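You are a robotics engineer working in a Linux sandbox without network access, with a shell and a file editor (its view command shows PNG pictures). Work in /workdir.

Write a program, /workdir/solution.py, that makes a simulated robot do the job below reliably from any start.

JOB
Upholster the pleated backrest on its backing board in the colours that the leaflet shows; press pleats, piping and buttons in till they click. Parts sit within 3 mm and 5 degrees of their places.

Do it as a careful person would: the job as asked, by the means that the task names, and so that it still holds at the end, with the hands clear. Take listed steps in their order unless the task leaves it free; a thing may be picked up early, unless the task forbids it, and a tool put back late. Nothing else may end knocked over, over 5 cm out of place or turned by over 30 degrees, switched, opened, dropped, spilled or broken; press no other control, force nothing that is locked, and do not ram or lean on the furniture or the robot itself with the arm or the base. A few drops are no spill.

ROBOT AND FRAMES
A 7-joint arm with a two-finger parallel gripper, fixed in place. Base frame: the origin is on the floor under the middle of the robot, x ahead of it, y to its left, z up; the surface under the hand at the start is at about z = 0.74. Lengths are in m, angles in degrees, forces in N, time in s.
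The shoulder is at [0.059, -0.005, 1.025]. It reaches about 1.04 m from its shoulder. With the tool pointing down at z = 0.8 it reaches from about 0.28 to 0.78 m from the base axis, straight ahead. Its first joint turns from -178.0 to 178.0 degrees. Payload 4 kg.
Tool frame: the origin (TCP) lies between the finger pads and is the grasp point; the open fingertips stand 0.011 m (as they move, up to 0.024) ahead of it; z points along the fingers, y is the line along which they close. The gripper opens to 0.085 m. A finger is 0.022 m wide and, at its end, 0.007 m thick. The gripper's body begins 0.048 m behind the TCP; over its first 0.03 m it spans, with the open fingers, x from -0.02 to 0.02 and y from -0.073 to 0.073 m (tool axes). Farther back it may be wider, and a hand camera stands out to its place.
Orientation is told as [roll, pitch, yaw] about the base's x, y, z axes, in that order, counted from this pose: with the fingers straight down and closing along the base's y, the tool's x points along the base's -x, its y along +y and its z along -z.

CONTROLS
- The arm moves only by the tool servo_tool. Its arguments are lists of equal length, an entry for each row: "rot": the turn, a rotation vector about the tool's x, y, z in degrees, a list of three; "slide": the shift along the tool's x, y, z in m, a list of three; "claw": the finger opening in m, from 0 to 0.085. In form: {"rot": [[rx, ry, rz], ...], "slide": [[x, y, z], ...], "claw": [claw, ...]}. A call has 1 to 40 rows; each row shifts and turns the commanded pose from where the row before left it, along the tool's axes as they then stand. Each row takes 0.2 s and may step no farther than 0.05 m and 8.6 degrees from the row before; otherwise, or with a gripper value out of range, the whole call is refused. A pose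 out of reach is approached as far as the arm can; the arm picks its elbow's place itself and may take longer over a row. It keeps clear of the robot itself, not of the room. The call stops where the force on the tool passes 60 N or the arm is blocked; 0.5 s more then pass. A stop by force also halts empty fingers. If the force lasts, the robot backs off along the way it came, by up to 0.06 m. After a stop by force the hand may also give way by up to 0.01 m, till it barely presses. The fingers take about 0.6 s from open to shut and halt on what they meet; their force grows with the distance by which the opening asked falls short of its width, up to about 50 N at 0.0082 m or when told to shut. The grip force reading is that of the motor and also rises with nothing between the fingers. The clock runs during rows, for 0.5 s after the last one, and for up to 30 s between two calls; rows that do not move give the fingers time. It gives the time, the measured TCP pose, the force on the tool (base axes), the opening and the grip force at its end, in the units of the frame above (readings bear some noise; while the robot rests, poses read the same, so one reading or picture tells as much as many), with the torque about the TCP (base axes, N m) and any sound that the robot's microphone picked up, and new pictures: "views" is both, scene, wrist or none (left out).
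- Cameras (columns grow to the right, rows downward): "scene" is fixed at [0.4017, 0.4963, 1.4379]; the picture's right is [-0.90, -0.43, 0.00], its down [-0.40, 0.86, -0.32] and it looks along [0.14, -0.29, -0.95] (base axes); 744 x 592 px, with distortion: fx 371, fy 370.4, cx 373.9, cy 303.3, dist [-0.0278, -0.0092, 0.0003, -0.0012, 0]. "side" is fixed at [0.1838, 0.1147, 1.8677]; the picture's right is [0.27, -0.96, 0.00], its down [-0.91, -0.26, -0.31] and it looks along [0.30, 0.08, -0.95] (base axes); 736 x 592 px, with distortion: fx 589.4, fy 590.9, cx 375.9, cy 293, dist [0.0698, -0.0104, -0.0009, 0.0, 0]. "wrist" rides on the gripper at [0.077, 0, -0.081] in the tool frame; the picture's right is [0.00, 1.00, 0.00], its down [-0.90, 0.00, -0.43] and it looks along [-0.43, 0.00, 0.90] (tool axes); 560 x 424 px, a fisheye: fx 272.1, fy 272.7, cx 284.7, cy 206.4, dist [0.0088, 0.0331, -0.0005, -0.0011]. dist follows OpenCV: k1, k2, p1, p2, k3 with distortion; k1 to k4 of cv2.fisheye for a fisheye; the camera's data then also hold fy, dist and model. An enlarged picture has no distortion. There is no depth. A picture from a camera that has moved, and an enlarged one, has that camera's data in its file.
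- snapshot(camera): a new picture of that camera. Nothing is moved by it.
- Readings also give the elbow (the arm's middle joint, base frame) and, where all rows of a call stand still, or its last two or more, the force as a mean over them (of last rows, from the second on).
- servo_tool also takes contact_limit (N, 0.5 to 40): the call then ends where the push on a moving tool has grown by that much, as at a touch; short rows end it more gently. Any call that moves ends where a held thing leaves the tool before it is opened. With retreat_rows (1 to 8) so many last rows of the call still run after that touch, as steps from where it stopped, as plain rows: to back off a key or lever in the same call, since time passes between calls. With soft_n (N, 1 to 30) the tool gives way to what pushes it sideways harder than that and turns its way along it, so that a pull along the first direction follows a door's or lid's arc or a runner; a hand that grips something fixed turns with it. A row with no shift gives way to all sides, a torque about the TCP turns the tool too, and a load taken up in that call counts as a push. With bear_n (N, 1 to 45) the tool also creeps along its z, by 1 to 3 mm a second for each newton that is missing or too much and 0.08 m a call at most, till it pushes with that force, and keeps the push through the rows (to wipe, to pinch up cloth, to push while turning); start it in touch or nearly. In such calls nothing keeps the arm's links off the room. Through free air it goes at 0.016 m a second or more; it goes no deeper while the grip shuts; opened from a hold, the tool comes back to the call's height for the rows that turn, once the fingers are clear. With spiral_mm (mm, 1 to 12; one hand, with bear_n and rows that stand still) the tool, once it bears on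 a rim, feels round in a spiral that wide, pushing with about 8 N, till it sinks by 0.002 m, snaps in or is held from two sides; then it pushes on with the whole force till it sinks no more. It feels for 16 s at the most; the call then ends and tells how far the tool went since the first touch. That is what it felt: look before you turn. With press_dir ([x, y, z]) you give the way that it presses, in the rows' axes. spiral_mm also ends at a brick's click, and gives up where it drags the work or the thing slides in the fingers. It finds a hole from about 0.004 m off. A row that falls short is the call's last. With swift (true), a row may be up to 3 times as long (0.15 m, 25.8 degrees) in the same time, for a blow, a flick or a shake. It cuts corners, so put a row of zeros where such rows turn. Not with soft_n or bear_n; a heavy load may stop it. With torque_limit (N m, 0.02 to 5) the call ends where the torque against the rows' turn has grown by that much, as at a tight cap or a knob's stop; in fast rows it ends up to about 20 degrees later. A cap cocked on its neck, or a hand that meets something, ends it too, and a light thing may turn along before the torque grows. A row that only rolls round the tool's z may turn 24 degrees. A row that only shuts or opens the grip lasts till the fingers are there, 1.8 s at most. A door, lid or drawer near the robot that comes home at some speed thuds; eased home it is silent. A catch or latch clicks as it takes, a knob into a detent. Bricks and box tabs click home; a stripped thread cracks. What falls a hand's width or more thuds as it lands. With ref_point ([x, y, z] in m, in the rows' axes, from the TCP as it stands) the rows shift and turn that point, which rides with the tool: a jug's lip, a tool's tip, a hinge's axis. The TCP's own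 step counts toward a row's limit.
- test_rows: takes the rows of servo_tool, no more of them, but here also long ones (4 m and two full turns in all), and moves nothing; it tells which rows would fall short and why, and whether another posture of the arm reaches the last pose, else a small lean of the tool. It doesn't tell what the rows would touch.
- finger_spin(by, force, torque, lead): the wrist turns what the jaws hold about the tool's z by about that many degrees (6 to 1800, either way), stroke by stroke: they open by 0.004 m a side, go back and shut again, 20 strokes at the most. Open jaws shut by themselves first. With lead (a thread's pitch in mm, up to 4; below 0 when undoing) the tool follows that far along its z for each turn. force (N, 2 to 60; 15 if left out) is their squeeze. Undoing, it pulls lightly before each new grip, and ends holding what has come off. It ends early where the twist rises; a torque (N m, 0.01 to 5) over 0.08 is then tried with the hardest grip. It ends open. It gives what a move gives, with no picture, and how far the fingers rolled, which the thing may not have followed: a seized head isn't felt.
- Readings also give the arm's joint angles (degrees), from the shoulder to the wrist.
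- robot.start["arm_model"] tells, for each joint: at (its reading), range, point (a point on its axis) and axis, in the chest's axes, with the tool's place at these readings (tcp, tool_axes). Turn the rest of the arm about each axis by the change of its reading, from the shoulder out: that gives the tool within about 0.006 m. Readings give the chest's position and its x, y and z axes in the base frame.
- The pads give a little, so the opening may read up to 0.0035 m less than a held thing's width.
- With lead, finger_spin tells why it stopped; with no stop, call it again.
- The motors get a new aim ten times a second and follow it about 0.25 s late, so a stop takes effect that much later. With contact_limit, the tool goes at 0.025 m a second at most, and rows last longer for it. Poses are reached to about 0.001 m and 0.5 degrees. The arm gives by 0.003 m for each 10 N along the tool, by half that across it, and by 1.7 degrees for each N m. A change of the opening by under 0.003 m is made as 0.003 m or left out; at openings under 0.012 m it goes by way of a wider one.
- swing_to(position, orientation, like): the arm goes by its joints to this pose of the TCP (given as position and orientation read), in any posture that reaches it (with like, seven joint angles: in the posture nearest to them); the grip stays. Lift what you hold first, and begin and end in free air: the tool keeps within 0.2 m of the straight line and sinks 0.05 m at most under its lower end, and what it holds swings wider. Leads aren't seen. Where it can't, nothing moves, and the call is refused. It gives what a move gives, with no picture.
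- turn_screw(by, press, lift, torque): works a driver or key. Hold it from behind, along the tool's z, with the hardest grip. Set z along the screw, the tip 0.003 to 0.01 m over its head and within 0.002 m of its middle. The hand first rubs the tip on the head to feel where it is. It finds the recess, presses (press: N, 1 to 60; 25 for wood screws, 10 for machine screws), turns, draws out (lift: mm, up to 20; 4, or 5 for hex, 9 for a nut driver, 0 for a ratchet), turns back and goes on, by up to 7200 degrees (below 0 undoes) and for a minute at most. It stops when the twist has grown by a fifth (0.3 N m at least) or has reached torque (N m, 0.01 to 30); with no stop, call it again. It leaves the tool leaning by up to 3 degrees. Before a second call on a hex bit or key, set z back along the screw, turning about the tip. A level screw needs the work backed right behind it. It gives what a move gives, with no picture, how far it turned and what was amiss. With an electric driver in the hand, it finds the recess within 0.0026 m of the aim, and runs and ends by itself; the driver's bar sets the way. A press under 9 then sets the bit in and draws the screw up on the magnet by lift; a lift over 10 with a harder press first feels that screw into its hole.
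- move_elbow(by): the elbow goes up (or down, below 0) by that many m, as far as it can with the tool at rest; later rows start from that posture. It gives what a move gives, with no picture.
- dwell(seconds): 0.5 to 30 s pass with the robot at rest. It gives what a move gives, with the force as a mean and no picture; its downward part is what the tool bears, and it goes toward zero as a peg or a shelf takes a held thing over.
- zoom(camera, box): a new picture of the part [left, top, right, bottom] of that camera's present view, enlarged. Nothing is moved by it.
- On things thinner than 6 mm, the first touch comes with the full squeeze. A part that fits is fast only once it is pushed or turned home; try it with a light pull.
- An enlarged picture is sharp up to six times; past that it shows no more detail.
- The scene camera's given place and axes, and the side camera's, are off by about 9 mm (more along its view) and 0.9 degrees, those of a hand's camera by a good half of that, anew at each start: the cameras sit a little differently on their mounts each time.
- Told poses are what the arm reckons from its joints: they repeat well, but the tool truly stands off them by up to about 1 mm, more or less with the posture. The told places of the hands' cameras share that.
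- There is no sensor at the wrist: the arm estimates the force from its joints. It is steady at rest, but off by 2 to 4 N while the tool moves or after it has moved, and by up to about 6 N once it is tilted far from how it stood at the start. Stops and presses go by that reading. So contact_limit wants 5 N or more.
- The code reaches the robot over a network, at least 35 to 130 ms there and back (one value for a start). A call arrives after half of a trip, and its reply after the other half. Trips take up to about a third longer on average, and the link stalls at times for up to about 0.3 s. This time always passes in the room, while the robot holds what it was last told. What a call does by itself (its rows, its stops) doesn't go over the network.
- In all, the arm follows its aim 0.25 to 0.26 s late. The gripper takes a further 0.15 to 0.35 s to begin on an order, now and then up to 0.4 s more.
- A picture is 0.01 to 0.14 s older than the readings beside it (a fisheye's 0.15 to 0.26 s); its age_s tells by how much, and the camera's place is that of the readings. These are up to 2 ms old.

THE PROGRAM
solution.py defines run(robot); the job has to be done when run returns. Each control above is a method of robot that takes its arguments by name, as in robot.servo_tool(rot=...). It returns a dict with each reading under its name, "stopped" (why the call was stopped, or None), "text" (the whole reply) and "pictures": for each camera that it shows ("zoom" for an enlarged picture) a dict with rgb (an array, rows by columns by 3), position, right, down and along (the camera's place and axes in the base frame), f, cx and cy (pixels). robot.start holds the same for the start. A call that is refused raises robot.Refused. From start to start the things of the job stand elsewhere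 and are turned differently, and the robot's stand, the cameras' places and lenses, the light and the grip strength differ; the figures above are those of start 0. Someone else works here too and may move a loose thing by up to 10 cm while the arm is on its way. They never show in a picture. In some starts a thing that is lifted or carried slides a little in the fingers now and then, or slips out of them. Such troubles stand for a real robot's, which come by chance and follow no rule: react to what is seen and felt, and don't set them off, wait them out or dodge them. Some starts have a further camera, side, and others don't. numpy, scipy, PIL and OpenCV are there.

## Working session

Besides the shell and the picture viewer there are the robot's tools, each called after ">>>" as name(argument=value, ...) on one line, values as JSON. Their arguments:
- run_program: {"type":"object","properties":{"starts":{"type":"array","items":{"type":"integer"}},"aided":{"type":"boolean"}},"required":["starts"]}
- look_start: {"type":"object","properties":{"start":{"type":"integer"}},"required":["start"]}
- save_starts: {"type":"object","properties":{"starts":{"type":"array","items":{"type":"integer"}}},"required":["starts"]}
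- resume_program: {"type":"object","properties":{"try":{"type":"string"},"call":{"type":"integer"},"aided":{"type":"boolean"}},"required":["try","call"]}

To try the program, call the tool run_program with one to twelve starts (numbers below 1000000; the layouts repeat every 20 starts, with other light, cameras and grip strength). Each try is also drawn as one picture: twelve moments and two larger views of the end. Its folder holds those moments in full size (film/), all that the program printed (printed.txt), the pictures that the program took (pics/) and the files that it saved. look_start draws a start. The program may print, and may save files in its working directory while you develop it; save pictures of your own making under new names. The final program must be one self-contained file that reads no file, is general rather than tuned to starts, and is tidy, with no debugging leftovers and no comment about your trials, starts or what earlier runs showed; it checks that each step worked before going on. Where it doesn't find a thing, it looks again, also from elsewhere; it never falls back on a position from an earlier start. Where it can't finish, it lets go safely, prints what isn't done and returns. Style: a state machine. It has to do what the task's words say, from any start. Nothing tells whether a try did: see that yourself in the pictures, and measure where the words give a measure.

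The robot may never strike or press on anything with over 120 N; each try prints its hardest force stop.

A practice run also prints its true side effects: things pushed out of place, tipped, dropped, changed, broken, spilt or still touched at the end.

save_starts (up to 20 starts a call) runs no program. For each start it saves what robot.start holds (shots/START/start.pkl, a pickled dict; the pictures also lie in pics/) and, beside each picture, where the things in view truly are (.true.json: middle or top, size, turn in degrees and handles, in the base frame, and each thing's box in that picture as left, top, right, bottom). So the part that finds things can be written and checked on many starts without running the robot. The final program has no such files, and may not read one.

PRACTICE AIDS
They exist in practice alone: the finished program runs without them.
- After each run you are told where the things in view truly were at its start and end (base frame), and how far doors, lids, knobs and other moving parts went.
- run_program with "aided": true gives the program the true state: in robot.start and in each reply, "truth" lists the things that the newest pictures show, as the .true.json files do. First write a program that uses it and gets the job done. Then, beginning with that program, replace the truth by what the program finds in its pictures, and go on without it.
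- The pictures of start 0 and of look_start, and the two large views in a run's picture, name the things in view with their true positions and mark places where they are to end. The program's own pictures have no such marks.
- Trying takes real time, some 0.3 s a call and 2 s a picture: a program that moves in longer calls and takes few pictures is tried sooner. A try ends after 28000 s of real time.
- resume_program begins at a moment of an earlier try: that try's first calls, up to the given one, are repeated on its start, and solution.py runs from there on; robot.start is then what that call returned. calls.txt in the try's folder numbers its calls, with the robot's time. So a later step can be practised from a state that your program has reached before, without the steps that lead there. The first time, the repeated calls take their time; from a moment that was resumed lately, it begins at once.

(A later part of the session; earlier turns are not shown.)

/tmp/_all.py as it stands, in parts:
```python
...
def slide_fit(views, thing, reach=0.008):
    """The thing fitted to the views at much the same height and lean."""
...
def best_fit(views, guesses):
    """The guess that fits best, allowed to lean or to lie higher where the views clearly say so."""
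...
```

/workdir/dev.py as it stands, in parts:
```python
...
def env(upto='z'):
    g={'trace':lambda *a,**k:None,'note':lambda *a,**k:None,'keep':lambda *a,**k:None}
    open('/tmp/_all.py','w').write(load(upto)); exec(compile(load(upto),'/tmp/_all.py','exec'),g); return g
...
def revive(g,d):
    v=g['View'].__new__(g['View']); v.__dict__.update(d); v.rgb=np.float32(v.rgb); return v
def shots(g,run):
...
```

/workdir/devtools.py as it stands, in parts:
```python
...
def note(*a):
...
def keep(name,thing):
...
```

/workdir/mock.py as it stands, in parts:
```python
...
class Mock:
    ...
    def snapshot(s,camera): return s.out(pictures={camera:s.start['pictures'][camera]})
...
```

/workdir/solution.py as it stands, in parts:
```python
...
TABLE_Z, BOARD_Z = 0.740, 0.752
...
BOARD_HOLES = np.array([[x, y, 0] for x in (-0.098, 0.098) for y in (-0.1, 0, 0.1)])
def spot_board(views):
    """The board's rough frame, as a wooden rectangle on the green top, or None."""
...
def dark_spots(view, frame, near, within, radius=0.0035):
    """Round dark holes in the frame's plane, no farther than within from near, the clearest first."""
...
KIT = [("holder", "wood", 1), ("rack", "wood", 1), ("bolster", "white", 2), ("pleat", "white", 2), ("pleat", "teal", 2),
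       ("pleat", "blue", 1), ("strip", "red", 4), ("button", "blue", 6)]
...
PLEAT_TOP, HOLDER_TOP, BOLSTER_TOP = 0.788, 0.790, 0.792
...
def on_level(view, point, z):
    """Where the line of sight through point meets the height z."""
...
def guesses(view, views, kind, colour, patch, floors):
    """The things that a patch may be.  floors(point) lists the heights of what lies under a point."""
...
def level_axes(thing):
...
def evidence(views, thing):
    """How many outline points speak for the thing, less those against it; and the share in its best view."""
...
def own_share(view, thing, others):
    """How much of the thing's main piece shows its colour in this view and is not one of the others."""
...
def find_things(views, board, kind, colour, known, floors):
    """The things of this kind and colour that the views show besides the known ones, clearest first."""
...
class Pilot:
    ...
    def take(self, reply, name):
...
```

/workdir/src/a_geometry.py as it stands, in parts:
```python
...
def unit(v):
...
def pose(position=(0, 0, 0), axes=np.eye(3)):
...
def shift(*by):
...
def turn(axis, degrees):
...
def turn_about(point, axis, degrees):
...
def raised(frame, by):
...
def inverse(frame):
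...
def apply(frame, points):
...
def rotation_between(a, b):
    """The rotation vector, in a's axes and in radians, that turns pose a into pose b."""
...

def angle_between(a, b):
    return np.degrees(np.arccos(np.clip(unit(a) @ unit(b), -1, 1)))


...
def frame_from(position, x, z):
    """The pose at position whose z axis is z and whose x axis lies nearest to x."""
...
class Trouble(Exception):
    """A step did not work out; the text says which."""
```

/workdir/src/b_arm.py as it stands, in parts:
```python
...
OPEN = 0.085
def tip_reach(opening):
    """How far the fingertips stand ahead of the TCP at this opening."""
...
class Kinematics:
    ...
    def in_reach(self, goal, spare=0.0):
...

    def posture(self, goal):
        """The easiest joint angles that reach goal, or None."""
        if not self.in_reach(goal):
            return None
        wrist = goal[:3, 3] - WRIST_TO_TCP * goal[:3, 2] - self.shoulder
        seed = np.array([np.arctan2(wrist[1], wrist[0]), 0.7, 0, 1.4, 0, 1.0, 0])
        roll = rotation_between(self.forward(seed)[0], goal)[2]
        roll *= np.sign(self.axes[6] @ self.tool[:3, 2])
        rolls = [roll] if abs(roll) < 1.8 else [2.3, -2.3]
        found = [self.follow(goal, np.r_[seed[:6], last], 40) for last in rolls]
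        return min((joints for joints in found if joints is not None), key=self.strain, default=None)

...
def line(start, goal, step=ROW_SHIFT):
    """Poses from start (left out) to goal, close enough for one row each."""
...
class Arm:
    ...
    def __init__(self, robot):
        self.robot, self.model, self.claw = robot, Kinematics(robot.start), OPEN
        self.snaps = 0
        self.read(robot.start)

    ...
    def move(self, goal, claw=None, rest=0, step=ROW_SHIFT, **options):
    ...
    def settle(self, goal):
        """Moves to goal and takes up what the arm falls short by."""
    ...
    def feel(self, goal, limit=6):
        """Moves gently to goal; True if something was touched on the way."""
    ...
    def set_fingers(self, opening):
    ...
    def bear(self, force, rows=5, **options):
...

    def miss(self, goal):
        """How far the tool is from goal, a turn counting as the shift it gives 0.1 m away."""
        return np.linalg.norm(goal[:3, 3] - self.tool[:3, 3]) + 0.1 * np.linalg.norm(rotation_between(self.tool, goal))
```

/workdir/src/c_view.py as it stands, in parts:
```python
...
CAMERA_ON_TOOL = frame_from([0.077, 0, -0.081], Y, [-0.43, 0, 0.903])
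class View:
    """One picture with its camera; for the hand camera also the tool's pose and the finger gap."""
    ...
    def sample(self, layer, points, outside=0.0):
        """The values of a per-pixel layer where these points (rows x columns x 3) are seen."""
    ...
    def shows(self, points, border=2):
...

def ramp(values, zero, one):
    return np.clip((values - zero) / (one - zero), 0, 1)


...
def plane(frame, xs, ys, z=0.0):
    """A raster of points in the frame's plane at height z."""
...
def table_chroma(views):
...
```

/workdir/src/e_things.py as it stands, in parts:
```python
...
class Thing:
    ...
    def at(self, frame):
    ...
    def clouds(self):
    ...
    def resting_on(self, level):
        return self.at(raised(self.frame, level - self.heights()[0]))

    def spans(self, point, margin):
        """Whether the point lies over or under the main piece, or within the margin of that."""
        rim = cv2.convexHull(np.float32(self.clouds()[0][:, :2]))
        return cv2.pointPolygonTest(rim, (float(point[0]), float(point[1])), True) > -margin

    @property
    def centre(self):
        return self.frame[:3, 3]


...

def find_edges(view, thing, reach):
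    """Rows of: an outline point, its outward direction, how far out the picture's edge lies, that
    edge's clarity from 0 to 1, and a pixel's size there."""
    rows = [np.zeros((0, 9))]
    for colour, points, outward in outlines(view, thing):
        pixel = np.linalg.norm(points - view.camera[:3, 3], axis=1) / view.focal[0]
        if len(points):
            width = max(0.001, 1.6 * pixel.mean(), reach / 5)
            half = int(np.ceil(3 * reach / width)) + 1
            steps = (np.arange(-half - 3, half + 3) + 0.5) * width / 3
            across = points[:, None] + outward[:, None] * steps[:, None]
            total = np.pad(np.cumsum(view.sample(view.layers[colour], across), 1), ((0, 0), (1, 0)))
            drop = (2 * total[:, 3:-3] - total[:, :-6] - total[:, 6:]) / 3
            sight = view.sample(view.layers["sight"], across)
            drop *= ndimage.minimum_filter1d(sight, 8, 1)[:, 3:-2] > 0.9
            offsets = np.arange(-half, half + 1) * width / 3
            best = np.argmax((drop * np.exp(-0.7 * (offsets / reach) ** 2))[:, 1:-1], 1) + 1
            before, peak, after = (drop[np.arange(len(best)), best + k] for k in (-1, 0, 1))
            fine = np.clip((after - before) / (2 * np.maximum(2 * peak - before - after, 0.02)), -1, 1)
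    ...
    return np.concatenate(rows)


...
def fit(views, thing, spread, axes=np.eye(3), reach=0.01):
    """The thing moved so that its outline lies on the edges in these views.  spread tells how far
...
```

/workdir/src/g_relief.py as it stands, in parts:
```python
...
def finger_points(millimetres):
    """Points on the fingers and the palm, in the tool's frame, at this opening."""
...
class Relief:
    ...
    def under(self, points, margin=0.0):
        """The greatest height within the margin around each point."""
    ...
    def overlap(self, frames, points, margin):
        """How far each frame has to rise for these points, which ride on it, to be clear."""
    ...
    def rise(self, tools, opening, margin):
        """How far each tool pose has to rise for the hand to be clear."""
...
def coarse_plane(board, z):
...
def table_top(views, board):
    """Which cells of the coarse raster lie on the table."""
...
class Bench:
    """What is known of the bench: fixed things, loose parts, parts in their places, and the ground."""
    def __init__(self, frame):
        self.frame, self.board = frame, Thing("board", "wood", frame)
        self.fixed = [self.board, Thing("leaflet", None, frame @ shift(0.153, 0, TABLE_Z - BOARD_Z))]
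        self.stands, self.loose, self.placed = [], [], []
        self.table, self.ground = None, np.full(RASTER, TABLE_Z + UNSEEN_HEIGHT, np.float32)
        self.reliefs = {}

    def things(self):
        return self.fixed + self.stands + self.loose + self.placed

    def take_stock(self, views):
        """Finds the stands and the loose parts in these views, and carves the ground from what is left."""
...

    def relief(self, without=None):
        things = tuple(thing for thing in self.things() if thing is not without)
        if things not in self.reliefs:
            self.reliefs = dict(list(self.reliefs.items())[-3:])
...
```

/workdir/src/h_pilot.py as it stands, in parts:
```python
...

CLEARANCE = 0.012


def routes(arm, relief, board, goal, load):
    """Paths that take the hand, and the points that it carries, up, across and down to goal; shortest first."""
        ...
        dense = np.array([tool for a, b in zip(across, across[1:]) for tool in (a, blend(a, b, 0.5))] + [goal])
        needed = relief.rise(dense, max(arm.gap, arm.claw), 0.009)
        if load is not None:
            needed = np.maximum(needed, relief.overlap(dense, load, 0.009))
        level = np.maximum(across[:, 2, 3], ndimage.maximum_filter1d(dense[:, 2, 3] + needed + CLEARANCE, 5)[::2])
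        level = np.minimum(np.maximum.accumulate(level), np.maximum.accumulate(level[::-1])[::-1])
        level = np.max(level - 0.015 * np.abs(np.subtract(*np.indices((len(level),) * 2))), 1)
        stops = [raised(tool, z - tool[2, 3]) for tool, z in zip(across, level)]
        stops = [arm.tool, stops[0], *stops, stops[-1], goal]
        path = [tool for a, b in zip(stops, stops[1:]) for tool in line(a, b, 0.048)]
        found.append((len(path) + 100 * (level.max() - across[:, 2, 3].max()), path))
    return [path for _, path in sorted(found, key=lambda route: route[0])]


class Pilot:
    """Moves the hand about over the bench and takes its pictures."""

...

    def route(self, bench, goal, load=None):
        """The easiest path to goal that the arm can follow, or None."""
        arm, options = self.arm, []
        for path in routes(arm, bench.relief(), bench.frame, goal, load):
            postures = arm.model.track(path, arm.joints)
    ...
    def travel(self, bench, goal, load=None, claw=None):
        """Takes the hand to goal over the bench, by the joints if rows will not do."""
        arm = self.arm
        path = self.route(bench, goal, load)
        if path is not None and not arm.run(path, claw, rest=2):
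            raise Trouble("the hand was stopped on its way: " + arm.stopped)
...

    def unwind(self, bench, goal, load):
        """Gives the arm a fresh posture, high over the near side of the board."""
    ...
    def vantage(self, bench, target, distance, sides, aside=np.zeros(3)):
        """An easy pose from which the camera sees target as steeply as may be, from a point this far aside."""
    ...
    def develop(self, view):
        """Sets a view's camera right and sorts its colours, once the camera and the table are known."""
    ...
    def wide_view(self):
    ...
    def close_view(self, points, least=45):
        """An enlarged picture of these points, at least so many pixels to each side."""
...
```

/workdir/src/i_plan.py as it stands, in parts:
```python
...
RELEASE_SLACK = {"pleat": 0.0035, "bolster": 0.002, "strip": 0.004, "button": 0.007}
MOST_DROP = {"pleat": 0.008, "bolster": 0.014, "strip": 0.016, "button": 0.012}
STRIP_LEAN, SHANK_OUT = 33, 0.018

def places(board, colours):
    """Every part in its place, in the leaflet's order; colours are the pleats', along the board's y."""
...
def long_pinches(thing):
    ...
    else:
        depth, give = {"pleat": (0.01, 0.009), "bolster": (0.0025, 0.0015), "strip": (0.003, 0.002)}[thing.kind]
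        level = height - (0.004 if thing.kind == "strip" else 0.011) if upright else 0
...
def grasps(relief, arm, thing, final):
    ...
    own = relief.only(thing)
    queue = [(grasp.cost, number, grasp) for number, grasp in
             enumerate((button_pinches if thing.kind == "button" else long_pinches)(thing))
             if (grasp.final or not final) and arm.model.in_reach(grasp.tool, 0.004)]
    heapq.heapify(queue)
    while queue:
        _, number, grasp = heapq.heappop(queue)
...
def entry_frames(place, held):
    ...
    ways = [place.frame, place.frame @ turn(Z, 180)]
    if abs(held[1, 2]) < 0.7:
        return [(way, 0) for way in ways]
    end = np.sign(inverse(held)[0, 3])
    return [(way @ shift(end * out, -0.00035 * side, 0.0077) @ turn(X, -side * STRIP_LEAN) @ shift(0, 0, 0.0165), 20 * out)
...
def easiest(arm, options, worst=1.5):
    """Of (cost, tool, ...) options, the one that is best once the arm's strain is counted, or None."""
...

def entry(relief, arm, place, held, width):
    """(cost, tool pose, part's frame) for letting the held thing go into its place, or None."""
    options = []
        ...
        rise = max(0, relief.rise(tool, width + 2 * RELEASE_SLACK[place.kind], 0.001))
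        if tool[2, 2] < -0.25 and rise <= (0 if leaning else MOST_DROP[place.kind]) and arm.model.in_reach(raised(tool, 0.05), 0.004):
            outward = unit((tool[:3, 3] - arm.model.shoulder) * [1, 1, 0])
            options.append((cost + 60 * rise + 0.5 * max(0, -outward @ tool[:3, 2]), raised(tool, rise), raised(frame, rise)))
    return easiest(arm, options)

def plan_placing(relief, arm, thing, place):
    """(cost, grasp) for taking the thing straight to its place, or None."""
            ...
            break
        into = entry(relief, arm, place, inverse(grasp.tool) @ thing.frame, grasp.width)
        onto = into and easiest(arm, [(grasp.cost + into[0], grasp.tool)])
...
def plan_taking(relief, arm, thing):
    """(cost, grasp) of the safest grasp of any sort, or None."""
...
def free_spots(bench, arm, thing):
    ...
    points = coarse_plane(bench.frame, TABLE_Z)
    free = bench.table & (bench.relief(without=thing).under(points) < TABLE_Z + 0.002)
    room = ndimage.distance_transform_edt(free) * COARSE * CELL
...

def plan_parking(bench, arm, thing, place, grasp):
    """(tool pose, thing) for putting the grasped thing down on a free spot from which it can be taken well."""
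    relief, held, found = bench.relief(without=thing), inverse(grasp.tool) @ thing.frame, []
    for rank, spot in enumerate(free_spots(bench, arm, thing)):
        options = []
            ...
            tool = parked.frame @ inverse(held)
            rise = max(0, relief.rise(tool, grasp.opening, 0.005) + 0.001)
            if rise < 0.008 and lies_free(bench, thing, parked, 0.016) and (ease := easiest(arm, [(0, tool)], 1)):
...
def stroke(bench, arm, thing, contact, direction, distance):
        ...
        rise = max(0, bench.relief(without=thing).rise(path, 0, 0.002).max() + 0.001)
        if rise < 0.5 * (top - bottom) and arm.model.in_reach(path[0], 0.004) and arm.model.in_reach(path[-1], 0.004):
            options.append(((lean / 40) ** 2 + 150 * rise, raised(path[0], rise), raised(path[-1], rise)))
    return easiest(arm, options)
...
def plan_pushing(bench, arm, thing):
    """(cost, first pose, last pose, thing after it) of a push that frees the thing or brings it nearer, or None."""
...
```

View /workdir/v/w.png

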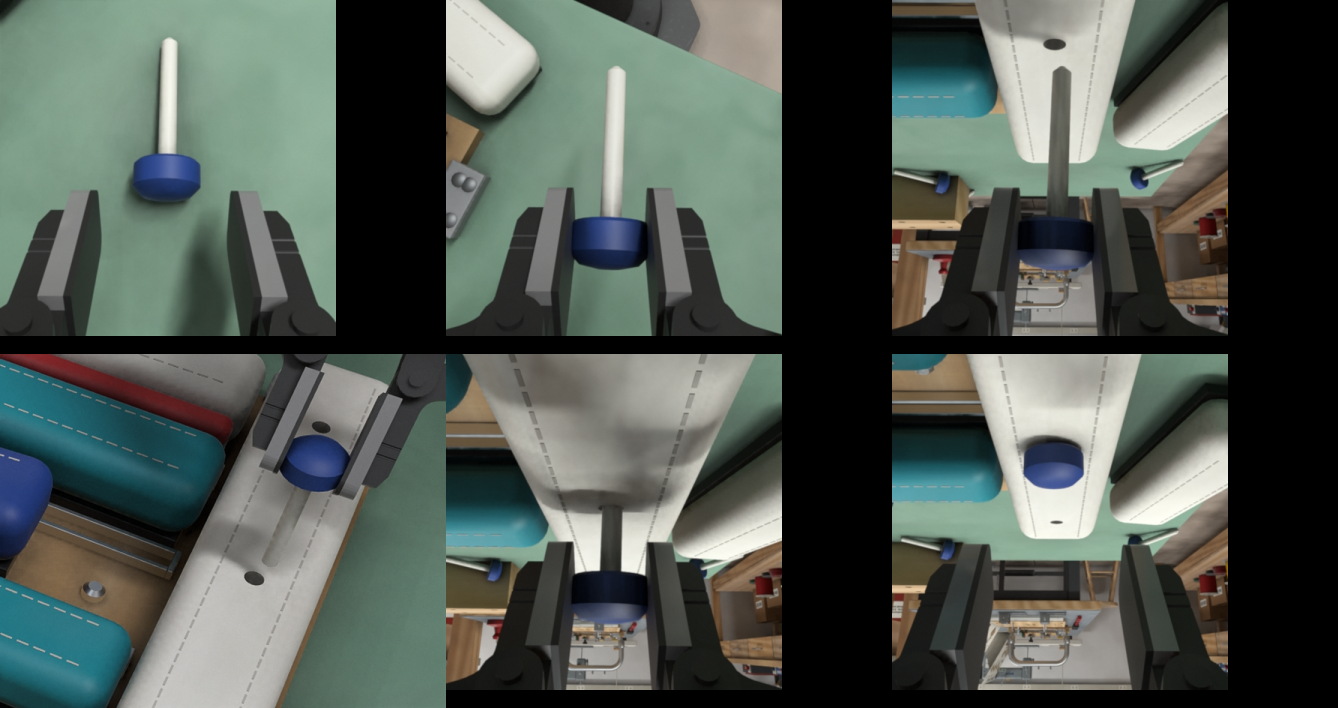

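```bash
cd /workdir && python3 - <<'E'
def sub(f,a,b,n=1):
    s=open(f).read(); assert s.count(a)>=1,(f,a); open(f,'w').write(s.replace(a,b) if n==0 else s.replace(a,b,n))
# ---- things
sub('src/e_things.py','''    @property
    def centre(self):''','''    def like(self, other):
        return (self.kind, self.colour) == (other.kind, other.colour)

    @property
    def centre(self):''')
sub('src/e_things.py','''            total = np.pad(np.cumsum(view.sample(view.layers[colour], across), 1), ((0, 0), (1, 0)))
            drop = (2 * total[:, 3:-3] - total[:, :-6] - total[:, 6:]) / 3
''','''            drop = drops(view.sample(view.layers[colour], across))
            if "light" in view.layers:
                drop = np.maximum(drop, np.tanh(np.abs(drops(view.sample(view.layers["light"], across)))))
''')
sub('src/e_things.py','''def find_edges(view, thing, reach):''','''def drops(profiles):
    """By how much each row falls from three samples to the next three."""
    total = np.pad(np.cumsum(profiles, 1), ((0, 0), (1, 0)))
    return (2 * total[:, 3:-3] - total[:, :-6] - total[:, 6:]) / 3


def find_edges(view, thing, reach):''')
sub('src/c_view.py','''

def ramp(values''','''
    def admit_shade(self):
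        """Lets steps in brightness count as edges too, for things in the hand's shadow."""
        self.layers["light"] = 1.5 * np.log(cv2.GaussianBlur(self.rgb, (0, 0), 1).mean(-1) + 15)


def ramp(values''')
# ---- bench
sub('src/g_relief.py','''        self.fixed = [self.board, Thing("leaflet", None, frame @ shift(0.153, 0, TABLE_Z - BOARD_Z))]
''','''        self.leaflet = Thing("leaflet", None, frame @ shift(0.153, 0, TABLE_Z - BOARD_Z))
''')
sub('src/g_relief.py','return self.fixed + self.stands','return [self.board, self.leaflet] + self.stands')
sub('src/g_relief.py','''    def relief(self, without=None):
        things = tuple(thing for thing in self.things() if thing is not without)
''','''    def relief(self, *without):
        things = tuple(thing for thing in self.things() if thing not in without)
''')
sub('src/i_plan.py','relief(without=thing)','relief(thing)',0)
# ---- pilot
sub('src/h_pilot.py','''CLEARANCE = 0.012

''','''CLEARANCE, LOWEST_FLIGHT, HOVER = 0.012, 0.78, 0.06


def headroom(relief, tools, opening, load):
    """How far each tool pose has to rise for the hand, and the points that it carries, to fly freely."""
    points = finger_points(round(1000 * opening))[:60]
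    needed = relief.rise(tools, opening, 0.009)
    if load is not None:
        points, needed = np.r_[points, load], np.maximum(needed, relief.overlap(tools, load, 0.009))
    lowest = (tools[..., 2, :3] @ points.T).min(-1) + tools[..., 2, 3]
    return np.maximum(needed, LOWEST_FLIGHT - lowest) + CLEARANCE

''')
sub('src/h_pilot.py','''        needed = relief.rise(dense, max(arm.gap, arm.claw), 0.009)
        if load is not None:
            needed = np.maximum(needed, relief.overlap(dense, load, 0.009))
        level = np.maximum(across[:, 2, 3], ndimage.maximum_filter1d(dense[:, 2, 3] + needed + CLEARANCE, 5)[::2])
''','''        needed = dense[:, 2, 3] + headroom(relief, dense, opening, load)
        level = np.maximum(across[:, 2, 3], ndimage.maximum_filter1d(needed, 5)[::2])
''')
sub('src/h_pilot.py','def routes(arm, relief, board, goal, load):','def routes(arm, relief, board, goal, opening, load):')
sub('src/h_pilot.py','''        stops = [arm.tool, stops[0], *stops, stops[-1], goal]
        path = [tool for a, b in zip(stops, stops[1:]) for tool in line(a, b, 0.048)]
''','''        stops = [arm.tool, *stops, goal]
        path = [tool for a, b in zip(stops, stops[1:]) for tool in line(a, b, 0.048) if np.abs(a - b).max() > 1e-4] or [goal]
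''')
sub('src/h_pilot.py','''    def route(self, bench, goal, load=None):''','''    def route(self, bench, goal, load=None, claw=None):''')
sub('src/h_pilot.py','routes(arm, bench.relief(), bench.frame, goal, load)','routes(arm, bench.relief(), bench.frame, goal, max(arm.gap, claw or 0), load)')
sub('src/h_pilot.py','''        path = self.route(bench, goal, load)
        if path is not None''','''        path = self.route(bench, goal, load, claw)
        if path is not None''')
sub('src/h_pilot.py','''            path = self.route(bench, goal, load)
            if path is None or''','''            path = self.route(bench, goal, load, claw)
            if path is None or''')
sub('src/h_pilot.py','''    def unwind(self''','''    def hover(self, bench, tool, load=None, claw=None):
        """Takes the hand to the lowest pose, straight over this one, at which it can fly freely."""
        above = raised(tool, max(0, headroom(bench.relief(), tool, self.arm.gap if claw is None else claw, load)))
        self.travel(bench, above, load, claw)
        if not self.arm.settle(above):
            raise Trouble("the hand was stopped: " + self.arm.stopped)

    def lower(self, bench, tool, load=None, claw=None, beyond=0.0):
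        """Comes gently down on a pose, or so far beyond it, and tells how far above it the hand ended."""
        self.hover(bench, tool, load, claw)
        if self.arm.feel(raised(tool, -beyond)) and np.linalg.norm(self.arm.force) < 3:
            self.arm.feel(raised(tool, -beyond), 9)
        return self.arm.tool[2, 3] - tool[2, 3]

    def unwind(self''')
# ---- plan
sub('src/i_plan.py','depth, give = {"pleat": (0.01, 0.009), "bolster": (0.0025, 0.0015),','depth, give = {"pleat": (0.01, 0.009), "bolster": (0.0025, 0.005),')
sub('src/i_plan.py','''    queue = [(grasp.cost, number, grasp) for number, grasp in
             enumerate((button_pinches if thing.kind == "button" else long_pinches)(thing))
             if (grasp.final or not final) and arm.model.in_reach(grasp.tool, 0.004)]
    heapq.heapify(queue)
''','''    queue = []
    for grasp in (button_pinches if thing.kind == "button" else long_pinches)(thing):
        if (grasp.final or not final) and arm.model.can_land(grasp.tool):
            grasp.cost += arm.reluctance(grasp.tool)
            heapq.heappush(queue, (grasp.cost, len(queue), grasp))
''')
sub('src/i_plan.py','''    if abs(held[1, 2]) < 0.7:
        return [(way, 0) for way in ways]
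''','''    if place.kind != "strip":
        return [(way, 0) for way in ways]
    if abs(held[1, 2]) < 0.7:
        return [(way @ shift(out, 0, 0), 0) for way in ways for out in (-0.005, 0.005)]
''')
sub('src/i_plan.py','''def entry(relief, arm, place, held, width):
    """(cost, tool pose, part's frame) for letting the held thing go into its place, or None."""''','''def entry(relief, arm, place, held, width, start):
    """(cost, tool pose) for letting the held thing go into its place, coming from the pose start; or None."""''')
sub('src/i_plan.py','''and arm.model.in_reach(raised(tool, 0.05), 0.004):
            outward = unit((tool[:3, 3] - arm.model.shoulder) * [1, 1, 0])
            options.append((cost + 60 * rise + 0.5 * max(0, -outward @ tool[:3, 2]), raised(tool, rise), raised(frame, rise)))
''','''and arm.model.can_land(tool):
            inward = unit((arm.model.shoulder - tool[:3, 3]) * [1, 1, 0]) @ tool[:3, 2]
            cost += 60 * rise + 0.5 * max(0, inward) + 0.4 * np.linalg.norm(rotation_between(start, tool)) ** 0.3
            options.append((cost, raised(tool, rise)))
''')
sub('src/i_plan.py','inverse(grasp.tool) @ thing.frame, grasp.width)','inverse(grasp.tool) @ thing.frame, grasp.width, grasp.tool)')
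sub('src/i_plan.py','''def plan_parking(bench, arm, thing, place, grasp):
    """(tool pose, thing) for putting the grasped thing down on a free spot from which it can be taken well."""
    relief, held, found = bench.relief(thing), inverse(grasp.tool) @ thing.frame, []
''','''def plan_parking(bench, arm, thing, place, held, opening):
    """(tool pose, thing) for putting the held thing down on a free spot from which it can be taken well."""
    relief, found = bench.relief(thing), []
''')
sub('src/i_plan.py','relief.rise(tool, grasp.opening, 0.005)','relief.rise(tool, opening, 0.005)')
sub('src/i_plan.py','''arm.model.in_reach(path[0], 0.004) and arm.model.in_reach(path[-1], 0.004):
            options.append(((lean / 40) ** 2 + 150 * rise, raised''','''arm.model.can_land(path[0]) and arm.model.can_land(path[-1]):
            options.append(((lean / 40) ** 2 + 150 * rise + arm.reluctance(path[0]), raised''')
sub('src/b_arm.py','''    def posture(self, goal):''','''    def can_land(self, goal):
        return self.in_reach(goal, 0.004) and self.in_reach(raised(goal, 0.05), 0.002)

    def posture(self, goal):''')
sub('src/b_arm.py','''        self.snaps = 0
''','''        self.snaps, self.failed = 0, []
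''')
sub('src/b_arm.py','''    def miss(self, goal):
        """How far the tool is from goal, a turn counting as the shift it gives 0.1 m away."""
        return np.linalg.norm(goal[:3, 3] - self.tool[:3, 3]) + 0.1 * np.linalg.norm(rotation_between(self.tool, goal))
''','''    def miss(self, goal):
        return apart(self.tool, goal)

    def reluctance(self, tool):
        """A cost for poses like those at which the hand has failed before."""
        return sum(1.5 * np.exp(-(apart(tool, failed) / 0.03) ** 2) for failed in self.failed)
''')
sub('src/a_geometry.py','''def angle_between''','''def apart(a, b):
    """How far apart two poses are, a turn counting as the shift that it gives 0.1 m away."""
    return np.linalg.norm(a[:3, 3] - b[:3, 3]) + 0.07 * np.linalg.norm(a[:3, :3] - b[:3, :3])


def angle_between''')
s=open('src/i_plan.py').read().rstrip()+'''


def blocks(thing, place):
    """Whether the thing lies where this part, or the fingers that bring it, have to go."""
    points = apply(inverse(place.frame) @ thing.frame, thing.points)
    return bool(np.all(np.abs(points[:, :2]) < place.half[:2] + 0.012, 1).any())


def in_groove(strip, place):
    """Whether a strip stands in the gap where it belongs, however far out of it lengthwise."""
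    there = inverse(place.frame) @ strip.frame
    return (strip.kind == "strip" and abs(there[0, 0]) > 0.98 and there[2, 2] > 0.8
            and np.all(np.abs(there[:3, 3]) < [0.06, 0.006, 0.012]))


def plan_step(bench, arm, place, favourite):
    """What to do next toward filling this place: (action, part, first tool pose, plan)."""
    spares = [part for part in bench.loose if part.like(place)]
    blockers = [part for part in bench.loose if blocks(part, place)]
    if not spares:
        raise Trouble(f"no {place.colour} {place.kind} is in sight")
    options = []

    def consider(action, part, plan, penalty):
        if plan:
            first = plan[1] if action == "push" else plan[1].tool
            options.append((plan[0] + penalty - 1.5 * (part is favourite), action, part, first, plan[1:]))

    def nothing_below(cost):
        return all(option[0] > cost for option in options)

    for part in spares:
        if blockers == [part] and in_groove(part, place):
            return "seat", part, upright_tool(arm, place.frame @ shift(0, 0, 0.02), 0), None
        if blockers in ([], [part]):
            consider("place", part, plan_placing(bench.relief(part), arm, part, place), 0)
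    parts = [part for part in blockers if part not in spares] or blockers or spares
    for part in parts if nothing_below(4.5) else ():
        consider("park", part, plan_taking(bench.relief(part), arm, part), 4)
    for part in parts if nothing_below(8) else ():
        consider("push", part, plan_pushing(bench, arm, part), 6)
    for part, other in itertools.product(parts, bench.loose) if nothing_below(12) else ():
        if other not in parts and other.spans(part.centre, 0.1) and plan_taking(bench.relief(part, other), arm, part):
            consider("park", other, plan_taking(bench.relief(other), arm, other), 9)
    note("options", [(round(float(o[0]), 1), o[1], o[2].kind, o[2].centre[:2].round(3).tolist()) for o in options])  # DEV
    if not options:
        raise Trouble(f"the hand cannot get at a {parts[0].kind}")
    return min(options, key=lambda option: option[0])[1:]


def upright_tool(arm, frame, ahead):
    """The easier upright tool pose that has its x along the frame's and the frame's origin so far ahead."""
    tools = [frame_from(frame[:3, 3] + ahead * Z, side * frame[:3, 0], -Z) for side in (1, -1)]
    best = easiest(arm, [(0.2 * np.linalg.norm(rotation_between(arm.tool, tool)), tool) for tool in tools], 9)
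    return best[1] if best else tools[0]


'''
open('src/i_plan.py','w').write(s)
E
cat > src/j_look.py <<'E'
# ---------------------------------------------------------------------------------------------
# Close looks: at the leaflet, at a part before it is taken, and at a part in the hand
# ---------------------------------------------------------------------------------------------

def read_leaflet(view, leaflet):
    """The pleats' colours along the board's y, as the leaflet's plan from above shows them between its
    four red lines; None if this view does not tell."""
    points = plane(leaflet.frame @ turn(Y, -60), np.arange(0, 0.11, 0.0005), np.arange(-0.235, 0.235, 0.0005))
    shown = {colour: cv2.blur(view.sample(view.layers[colour], points), (3, 40)) for colour in ("red", "blue", "teal")}
    shown["white"] = view.shows(points) - np.max(list(shown.values()), 0)
    best = (0.3, None, None)
    for pitch in range(22, 46):
        comb = [np.roll(shown["red"], -(k * pitch // 2), 1) for k in range(-4, 5)]
        score = cv2.blur(np.min(comb[1::2], 0) - np.max(comb[::2], 0), (1, 15))
        if score.max() > best[0]:
            best = score.max(), np.unravel_index(score.argmax(), score.shape), pitch
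    if best[1] is None:
        return None
    _, (row, column), pitch = best

    def clarity(colours):
        return min(shown[colour][row].take(column + (k - 2) * pitch + np.arange(-5, 6), mode="clip").mean()
                   for k, colour in enumerate(colours))

    colours = max(itertools.permutations([colour for kind, colour, count in KIT for _ in range(count) if kind == "pleat"]), key=clarity)
    note("leaflet", best, colours, clarity(colours))  # DEV
    return colours if clarity(colours) > 0.35 else None


def screened(relief, eye, thing):
    """The share of the thing that the relief hides from this eye."""
    points = thing.clouds()[0][::5] + 0.003 * Z
    rays = points[:, None] + np.linspace(0.03, 0.5, 25)[:, None] * (eye - points)[:, None]
    return (relief.under(rays) > rays[..., 2]).any(1).mean()


def two_views(pilot, bench, thing, tool):
    """A wide view of the thing from aside, and a close one from just behind this tool pose."""
    behind = tool @ shift(0, 0, -HOVER)
    second = ((behind @ CAMERA_ON_TOOL)[:3, 3] - thing.centre) * [1, 1, 0]
    asides = [0.06 * turn(Z, yaw)[:3, 0] for yaw in range(0, 360, 45)]
    aside = min(asides, key=lambda aside: screened(bench.relief(thing), thing.centre + aside + 0.2 * Z, thing)
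                - 4 * min(0.1, np.linalg.norm(aside - second)) + 0.1 * unit(aside) @ unit(thing.centre))
    side = unit((tool[:3, 0] + tool[:3, 2]) * [1, 1, 0] if tool[2, 0] > 0.3 else tool[:3, 0] * [1, 1, 0])
    pilot.travel(bench, pilot.vantage(bench, thing.centre, 0.2, [side, unit(thing.centre * [1, 1, 0])], aside), claw=OPEN)
    views = [pilot.wide_view()]
    pilot.hover(bench, behind, claw=OPEN)
    return views + [pilot.close_view(apply(thing.frame, thing.points), 80)]


def find_again(views, bench, thing):
    """The thing as these views show it, where it was thought to be or nearby; None if it is gone.
    The bench does not list it."""
    patch = pose(thing.clouds()[0].mean(0), level_axes(thing))
    found = best_fit(views, [thing, *guesses(views[0], views, thing.kind, thing.colour, patch, bench)])
    note("refit", thing.kind, (found.centre - thing.centre) * 1000, "up", found.frame[2, :3], "z", found.centre[2], [evidence([v], found) for v in views])  # DEV
    if evidence(views, found)[1] > 0.5 and own_share(views[-1], found, []) > 0.5:
        return found, True
    nearby = sorted(find_things(views, bench, thing.kind, thing.colour), key=lambda other: np.linalg.norm(other.centre - thing.centre))
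    return (nearby or [None])[0], False


def refit_neighbours(views, things, thing):
    """These things, with those that lie close to this one fitted anew where the views bear that out."""
    def refitted(other):
        if not other.spans(thing.centre, thing.half[0] + 0.05):
            return other
        moved = slide_fit(views, other, 0.005)
        return moved if evidence(views, moved)[0] > max(5, evidence(views, other)[0] + 2) else other

    return [refitted(other) for other in things]


def squared(thing, tool):
    """The thing's frame in the tool's, once the jaws have centred it and turned it square."""
    held = inverse(tool) @ thing.frame
    across = held[1, :3] * ([0, 0, 1] if abs(held[1, 2]) > 0.7 else [thing.kind == "button", 1, 0])
    across, along = held[:3, :3] @ unit(across), held[:3, 2 if thing.kind == "button" else 0]
    pivot = held[:3, 3] + along * (along @ (0.015 * Z - held[:3, 3]))
    held = turn_about(pivot, np.cross(across, Y), angle_between(across, Y)) @ held
    return shift(0, -held[1, 3], 0) @ held


def in_hand(view, thing, far=0.0):
    """The held thing as the view shows it: much as expected, unless it has clearly slid in the fingers
    or was caught up to so far off along its length.  None if it is not to be seen."""
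    axes, pads = view.tool[:3, :3], apply(view.tool, 0.015 * Z)
    steady = fit([view], thing, (1.5, 0.5, 0.7, 3, 1, 1), axes, 0.004)
    starts = [shift(way * thing.frame[:3, 0]) for way in np.arange(-far, far + 0.001, 0.012)]
    starts += [shift(axes @ [x, 0, z]) for x in (-0.006, 0, 0.006) for z in (0, 0.007, 0.014)]
    starts += [turn_about(pads, axes[:, 1], swing) for swing in (-25, -12, 12, 25)]
    slid = max((fit([view], thing.at(start @ thing.frame), (6, 0.7, 5, 5, 8, 1.5), axes, 0.008) for start in starts),
               key=lambda other: evidence([view], other)[0] - 100 * apart(other.frame, thing.frame))
    note("in hand", thing.kind, [(axes.T @ (t.centre - thing.centre) * 1000, np.degrees(rotation_between(view.tool, t.frame @ inverse(thing.frame) @ view.tool)).round(1), np.round(evidence([view], t), 2)) for t in (steady, slid)])  # DEV
    best = slid if evidence([view], slid)[0] > 1.1 * max(0, evidence([view], steady)[0]) + 4 else steady
    return best if evidence([view], best)[1] > 0.2 else None


def hole_near(view, frame, within):
    """The hole in the frame's plane that is nearest to its origin, or None."""
    return min(dark_spots(view, frame, np.zeros(3), within), key=lambda spot: np.linalg.norm(spot - frame[:3, 3]), default=None)


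def by_its_holes(view, bolster):
    """The bolster shifted along itself so that the hole in best view lies where that is seen; or None."""
    holes = [bolster.frame @ shift(x, 0, bolster.pieces[0].high[2]) for x in (-0.1, 0, 0.1)]
    along = bolster.frame[:3, 0]
    hole = min(holes, key=lambda hole: abs(along @ (hole[:3, 3] - view.camera[:3, 3]) + 0.02 * along @ view.tool[:3, 0]))
    spots = [spot - hole[:3, 3] for spot in dark_spots(view, hole, np.zeros(3), 0.05)]
    spots = [spot for spot in spots if abs(spot @ bolster.frame[:3, 1]) < 0.003]
    note("holes", np.array(spots) * 1000)  # DEV
    return bolster.at(shift(along * (along @ spots[0])) @ bolster.frame) if spots else None


E
cat > src/k_job.py <<'E'
# ---------------------------------------------------------------------------------------------
# The job, as a state machine
# ---------------------------------------------------------------------------------------------

SURVEY = [(0.15, 0.24), (0.15, 0.43), (-0.04, 0.43), (-0.04, 0.22), (-0.04, 0.0),
          (-0.04, -0.24), (-0.04, -0.48), (0.15, -0.48), (0.15, -0.26)]
MOST_SETBACKS, MOST_STEPS = 7, 24
PRESS_FORCE = 40


class Job:
    """Each state is a method that returns the next state, or raises Trouble, which leads to recover."""

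    def __init__(self, robot):
        self.robot, self.pilot = robot, Pilot(robot)
        self.arm, self.dice = self.pilot.arm, np.random.default_rng(1)
        self.bench = self.todo = None
        self.action = self.part = self.approach = self.plan = None
        self.seen = self.held = None
        self.setbacks = self.steps = self.snaps = 0

    def run(self):
        state = self.locate
        while state:
            note("==", state.__name__)  # DEV
            try:
                state = state()
            except (Trouble, self.robot.Refused) as trouble:
                print("Setback:", trouble)
                note("TROUBLE", trouble)  # DEV
                self.setbacks += 1
                state = self.recover if self.setbacks <= MOST_SETBACKS + 2 else self.report

    # Getting to know the bench

    def locate(self):
        """Finds the board roughly, in the fixed cameras' pictures and the hand camera's."""
        pictures = list(self.robot.start["pictures"].values())
        if self.setbacks:
            self.arm.move(turn(Z, self.dice.uniform(-30, 30)) @ raised(self.arm.tool, 1.1 - self.arm.tool[2, 3]))
            pictures = [self.robot.snapshot(camera=name)["pictures"][name] for name in self.robot.start["pictures"]]
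        board = spot_board([View(picture) for picture in pictures])
        if board is None:
            raise Trouble("the backing board is not in sight")
        self.bench = Bench(board)
        return self.calibrate

    def jitter(self):
        """A sideways step that makes a repeated look a different one."""
        return self.dice.uniform(-0.05, 0.05, 3) * [1, 1, 0] * (self.setbacks > 0)

    def view_board(self, side, distance):
        bench = self.bench
        side = bench.frame[:3, :3] @ side
        self.pilot.travel(bench, self.pilot.vantage(bench, bench.board.centre, distance, [side], 0.22 * distance * side + self.jitter() / 2))
        return self.pilot.close_view(apply(bench.frame, 1.2 * BOARD_HOLES))

    def view_bench(self, stops):
        bench, views = self.bench, []
        sides = [bench.frame[:3, :3] @ unit([1, y, 0]) for y in (0, 1, -1)]
        for x, y in stops:
            self.pilot.travel(bench, self.pilot.vantage(bench, apply(bench.frame, [x, y, 0]) + self.jitter(), 0.33, sides), claw=OPEN)
            views.append(self.pilot.wide_view())
        return views

    def calibrate(self):
        """Tours the bench; measures the camera's mounting and the board's place, and finds the parts."""
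        pilot = self.pilot
        way = 1 if self.arm.tool[:3, 0] @ self.bench.frame[:3, 1] > 0 else -1
        close = [self.view_board(way * Y, 0.265)]
        views = self.view_bench(SURVEY[::way][:4])
        close.append(self.view_board(X, 0.235))
        views += self.view_bench(SURVEY[::way][4:])
        close.append(self.view_board(-way * Y, 0.265))
        keep("survey", dict(shots=[(t, dict(v.__dict__, layers={}, rgb=v.rgb.astype(np.uint8))) for t, vs in (("cal", close), ("survey", views)) for v in vs], board=self.bench.frame, start=self.robot.start))  # DEV
        fitted, tint = calibrate(close + views, self.bench.frame), table_chroma(views)
        if fitted is None or tint is None:
            raise Trouble("the board's holes could not be made out")
        pilot.mount, pilot.tint, self.bench = fitted[0], tint, Bench(fitted[1])
        self.bench.table = table_top([pilot.develop(view) for view in views], self.bench.frame)
        pilot.table = coarse_plane(self.bench.frame, TABLE_Z)[self.bench.table]
        self.bench.take_stock([pilot.develop(view) for view in views])
        keep_state(self, "stock")  # DEV
        return self.read

    def read(self):
        """Reads the pleats' colours off the leaflet."""
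        bench, pilot = self.bench, self.pilot
        away, along = bench.frame[:3, :2].T
        for y, half in ((-0.1, 0.075), (-0.1, 0.13), (0.0, 0.13), (0.1, 0.13)):
            target = apply(bench.leaflet.frame, [0.025, y, 0.043])
            pilot.travel(bench, pilot.vantage(bench, target, 0.24, [self.arm.tool[:3, 0], away], self.jitter() - 0.11 * away))
            colours = read_leaflet(pilot.close_view(target + half * np.array([along, -along])), bench.leaflet)
            if colours:
                print("The leaflet shows:", ", ".join(colours))
                self.todo, self.setbacks = places(bench.frame, colours), 0
                return self.choose
        raise Trouble("the leaflet could not be read")

    def survey(self):
        """Tours the bench again and finds what is loose on it."""
        way = 1 if apply(inverse(self.bench.frame), self.arm.tool[:3, 3])[1] > 0 else -1
        views = self.view_bench(SURVEY[::way])
        self.bench.take_stock(views)
        keep_state(self, "stock", views)  # DEV
        return self.choose

    # Taking a part

    def choose(self):
        """Decides what to do next, and has a close look at the part first."""
        if not self.todo:
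            return self.finish
        self.steps += 1
        if self.steps > MOST_STEPS:
            self.setbacks = MOST_SETBACKS
            raise Trouble("no headway is being made")
        self.action, self.part, self.approach, self.plan = plan_step(self.bench, self.arm, self.todo[0], self.seen)
        note("STEP", len(self.todo), self.action, self.part.kind, self.part.centre, self.plan and {k: v for k, v in getattr(self.plan[0], "__dict__", {}).items() if k != "tool"}, self.approach[:3, 2])  # DEV
        if self.part is not self.seen:
            return self.look
        self.seen, self.snaps = None, self.arm.snaps
        return {"seat": self.seat, "push": self.push}.get(self.action, self.grip)

    def look(self):
        """Finds out exactly how the chosen part and its neighbours lie."""
        bench = self.bench
        views = two_views(self.pilot, bench, self.part, self.approach)
        keep_state(self, "look", views)  # DEV
        bench.loose.remove(self.part)
        part, sure = find_again(views, bench, self.part)
        if part is None:
            raise Trouble(f"a {self.part.kind} is no longer where it was")
        bench.stands = refit_neighbours(views, bench.stands, part)
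        bench.loose = refit_neighbours(views, bench.loose, part) + [part]
        self.seen = part if sure else None
        return self.choose

    def grip(self):
        """Takes the part, lifts it and looks how it is held."""
        arm, (grasp,) = self.arm, self.plan
        if self.pilot.lower(self.bench, grasp.tool, claw=grasp.opening) > 0.004:
            raise Trouble(f"the fingers met something on their way to a {self.part.kind}")
        arm.set_fingers(0)
        if abs(arm.gap - grasp.width) > 0.004:
            raise Trouble(f"the fingers did not close on the {self.part.kind}")
        self.bench.loose.remove(self.part)
        self.held = squared(self.part, arm.tool)
        arm.move(raised(arm.tool, 0.055), step=0.012, rest=1)
        self.check_hold(far=0.06 * (self.part.kind != "button"))
        return self.carry if self.action == "place" else self.park

    def load(self):
        return apply(self.held, self.part.points)

    def holding(self):
        return self.held is not None and abs(self.arm.gap - self.plan[0].width) < 0.005 and self.arm.gap > 0.002

    def check_hold(self, far=0.0, shaded=False, also=()):
        """Makes sure that the part is in the hand and measures how it lies there.  Gives the view."""
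        if not self.holding():
            raise Trouble(f"the {self.part.kind} slipped out of the fingers")
        view = self.pilot.close_view(np.r_[apply(self.arm.tool, self.load()), np.reshape(also, (-1, 3))], 80)
        keep_state(self, "hand", [view])  # DEV
        if shaded:
            view.admit_shade()
        part = in_hand(view, self.part.at(self.arm.tool @ self.held), far)
        if part and part.kind == "bolster":
            part = by_its_holes(view, part) or part
        if part is None:
            raise Trouble(f"the {self.part.kind} cannot be made out in the hand")
        self.held = inverse(self.arm.tool) @ part.frame
        return view

    def release(self, opening, away):
        self.arm.set_fingers(opening)
        self.held = None
        self.arm.move(shift(away) @ self.arm.tool, step=0.015)

    # Making a part easier to take

    def park(self):
        """Puts the held part down on a free spot of the table."""
        place = next(place for place in self.todo if place.like(self.part))
        opening = self.arm.gap + 0.012
        plan = plan_parking(self.bench, self.arm, self.part, place, self.held, opening)
        if plan is None:
            raise Trouble(f"there is no room to put a {self.part.kind} down")
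        self.pilot.lower(self.bench, plan[0], self.load(), beyond=0.001)
        if not self.holding():
            raise Trouble(f"the {self.part.kind} slipped out of the fingers")
        self.release(opening, 0.03 * Z)
        self.bench.loose.append(plan[1])
        return self.choose

    def push(self):
        """Pushes the part to where the fingers can get at it."""
        first, last, pushed = self.plan
        self.shove(first, last, 15)
        self.bench.loose[self.bench.loose.index(self.part)] = pushed
        return self.choose

    def shove(self, first, last, limit):
        if self.pilot.lower(self.bench, first, claw=0) > 0.003:
            raise Trouble(f"the fingers met something beside a {self.part.kind}")
        self.arm.feel(last, limit)
        self.arm.move(shift(0.003 * unit(first[:3, 3] - last[:3, 3])) @ self.arm.tool)
        self.arm.move(raised(self.arm.tool, 0.025))

    # Fitting a part

    def entry(self, place):
        found = entry(self.bench.relief(), self.arm, place, self.held, self.plan[0].width, self.arm.tool)
        return found and found[1]

    def carry(self):
        """Brings the part over its place and looks once more how it is held."""
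        place = self.todo[0]
        tool = self.entry(place)
        if tool is None:
            return self.park
        self.pilot.hover(self.bench, tool, self.load())
        if place.kind == "button":
            return self.insert_button
        self.check_hold()
        return self.insert

    def insert(self):
        """Lowers a pleat, strip or bolster into its place and lets go of it."""
        arm, place = self.arm, self.todo[0]
        tool = self.entry(place)
        if tool is None:
            return self.park
        opening = self.plan[0].width + 2 * RELEASE_SLACK[place.kind]
        self.part = self.part.at(tool @ self.held)
        if self.part.frame[2, 2] < 0.95:
            self.tip_in(tool, opening)
        elif self.pilot.lower(self.bench, tool, self.load(), beyond=0.004) > 0.012:
            raise Trouble(f"the {place.kind} met something on its way in")
        else:
            if place.kind == "pleat":
                self.press_held()
            self.release(opening, 0.03 * Z)
        if place.kind == "strip":
            return self.seat
        return self.record if place.kind == "pleat" and arm.snaps > self.snaps else self.press

    def press_held(self):
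        """Presses the held pleat onto its studs, feeling round for them if it does not click."""
        arm = self.arm
        down = (arm.tool[:3, :3].T @ -Z).tolist()
        arm.bear(PRESS_FORCE, press_dir=down)
        if arm.snaps == self.snaps and (arm.tool @ self.held)[2, 3] > self.todo[0].centre[2] + 0.0028:
            arm.bear(PRESS_FORCE, press_dir=down, spiral_mm=5)

    def tip_in(self, tool, opening):
        """Sets a strip that is held by its end into its gap aslant, and draws the fingers off that end."""
        arm, strip = self.arm, self.part.frame
        self.pilot.lower(self.bench, shift(0.014 * strip[:3, 2]) @ tool, self.load())
        arm.feel(tool)
        if arm.miss(tool) > 0.008:
            raise Trouble("the strip met something on its way in")
        arm.move(shift(0.004 * strip[:3, 2]) @ arm.tool, opening + 0.004, rest=3)
        self.held = None
        end = apply(inverse(strip), tool[:3, 3])[0]
        arm.feel(shift(np.sign(end) * (0.087 - abs(end)) * strip[:3, 0]) @ arm.tool, 8)
        arm.move(raised(arm.tool, 0.04))

    def seat(self):
        """Pushes a strip along its gap till it drops into the channel."""
        place = self.todo[0]
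        out = apply(inverse(place.frame), self.part.centre)[0]
        end = np.sign(out) * (place.half[0] + 0.01)
        last = upright_tool(self.arm, place.frame @ shift(end, 0, 0.0125), tip_reach(0))
        if self.part in self.bench.loose:
            self.bench.loose.remove(self.part)
        self.shove(shift((out + 0.009 * np.sign(out)) * place.frame[:3, 0]) @ last, last, 8)
        return self.press

    def insert_button(self):
        """Feeds the button's shank into its hole in the bolster, correcting by sight where the tip misses it."""
        arm, place = self.arm, self.todo[0]
        mouth = raised(place.frame, BOLSTER_TOP - place.centre[2])
        view = self.check_hold(shaded=True, also=mouth[:3, 3] + 0.01 * np.r_[np.eye(3), -np.eye(3)])
        hole = hole_near(view, mouth, 0.008)
        if hole is None:
            raise Trouble("a bolster's hole is not where it should be")
        note("hole off", arm.tool[:3, :3].T @ (hole - mouth[:3, 3]) * 1000, (hole - mouth[:3, 3]) * 1000)  # DEV
        place = place.at(shift(hole - mouth[:3, 3]) @ place.frame)
        for _ in range(4):
            tool = self.entry(place)
            if tool is None:
                return self.park
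            if self.pilot.lower(self.bench, tool, self.load()) < 0.015:
                self.release(self.plan[0].width + 2 * RELEASE_SLACK["button"], -0.035 * arm.tool[:3, 2])
                return self.press
            view = self.check_hold(shaded=True)
            tip = apply(arm.tool @ self.held, SHANK_TIP)
            self.held = inverse(arm.tool) @ shift(on_level(view, tip, BOLSTER_TOP) - tip) @ arm.tool @ self.held
            note("tip", (tip - hole) * 1000, (on_level(view, tip, BOLSTER_TOP) - hole) * 1000)  # DEV
        raise Trouble("a button's shank did not find its hole")

    def press(self):
        """Presses the part home with shut fingers, and checks its height and its click."""
        arm, place = self.arm, self.todo[0]
        clicks = place.kind != "bolster"
        for x in (0,) if clicks else (-0.13, 0.13):
            tool = upright_tool(arm, place.frame @ shift(x, 0, place.pieces[0].high[2]), tip_reach(0))
            self.bench.placed.append(place)
            try:
                high = self.pilot.lower(self.bench, tool, claw=0, beyond=0.008)
            finally:
                self.bench.placed.pop()
            if -0.003 < high < (0.004 if clicks else 0.008):
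                arm.bear(PRESS_FORCE if clicks else 20)
                if clicks and arm.snaps == self.snaps:
                    arm.move(raised(arm.tool, -0.016), step=0.002, rest=2)
            note("pressed", round(high * 1000, 1), round((arm.tool[2, 3] - tool[2, 3]) * 1000, 1), arm.snaps - self.snaps)  # DEV
            home = abs(arm.tool[2, 3] - tool[2, 3]) < 0.0025 and (arm.snaps > self.snaps or not clicks)
            arm.move(raised(tool, 0.025))
            if not home:
                raise Trouble(f"the {place.kind} did not go home")
        return self.record

    def record(self):
        place = self.todo.pop(0)
        self.bench.placed.append(place)
        self.setbacks = self.steps = 0
        self.approach = None
        keep_state(self, "done")  # DEV
        return self.choose

    # Troubles, and the end

    def recover(self):
        """Puts down what the hand holds, gets the hand free and looks over the bench afresh."""
        arm = self.arm
        if self.approach is not None:
            arm.failed.append(self.approach)
        if self.holding():
            load, self.held = self.load(), None
            arm.move(raised(arm.tool, 0.02))
            self.pilot.lower(self.bench, self.approach, load)
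        self.held = self.seen = self.approach = None
        if arm.gap < OPEN - 0.012:
            arm.set_fingers(arm.gap + 0.008)
        arm.move(raised(arm.tool, max(0, 0.86 - arm.tool[2, 3])), step=0.02)
        if self.setbacks > MOST_SETBACKS:
            return self.finish
        return self.locate if self.pilot.tint is None else self.read if self.todo is None else self.survey

    def finish(self):
        """Takes the open hand well clear of the work."""
        if self.bench is not None:
            self.pilot.travel(self.bench, self.pilot.vantage(self.bench, self.bench.board.centre, 0.36, [self.bench.frame[:3, 0]]), claw=OPEN)
        return self.report

    def report(self):
        if self.todo is None:
            print("Not done: no part has been fitted.")
        elif self.todo:
            print("Not done:", ", ".join(f"{place.colour} {place.kind}" for place in self.todo))
        else:
            print("The backrest is done.")


def run(robot):
    Job(robot).run()
E
sed -i 's/^STRIP_LEAN, SHANK_OUT = 33, 0.018/STRIP_LEAN, SHANK_OUT, SHANK_TIP = 33, 0.018, (0, 0, -0.052)/' src/i_plan.py
cat >> devtools.py <<'E'
def keep_state(job,name,views=()):
    b=job.bench; T=lambda ts:[(t.kind,t.colour,t.frame,getattr(t,'share',0)) for t in ts]
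    if name=='stock': note('stock',[(t.kind[0]+t.colour[0],(apply(inverse(b.frame),t.centre)*1000).round().astype(int).tolist(),round(float(t.share),2)) for t in b.stands+b.loose])
    note('keep',_N[0]+1,name)
    keep(name,dict(frame=b.frame,table=b.table,ground=b.ground[::5,::5].copy(),things=T(b.stands+b.loose),placed=T(b.placed),mount=job.pilot.mount,tint=job.pilot.tint,
        part=job.part and T([job.part])[0],held=job.held,tool=job.arm.tool,joints=job.arm.joints,approach=job.approach,todo=job.todo and T(job.todo),
        views=[dict(v.__dict__,layers={},rgb=v.rgb.astype(np.uint8)) for v in views]))
E
python3 build.py dev && python3 -m pyflakes solution.py 2>&1 | head; sed -i "s/'keep':lambda \*a,\*\*k:None}/'keep':lambda *a,**k:None,'keep_state':lambda *a,**k:None}/" dev.py
```

```text
1995 lines
python3.13: No module named pyflakes
```

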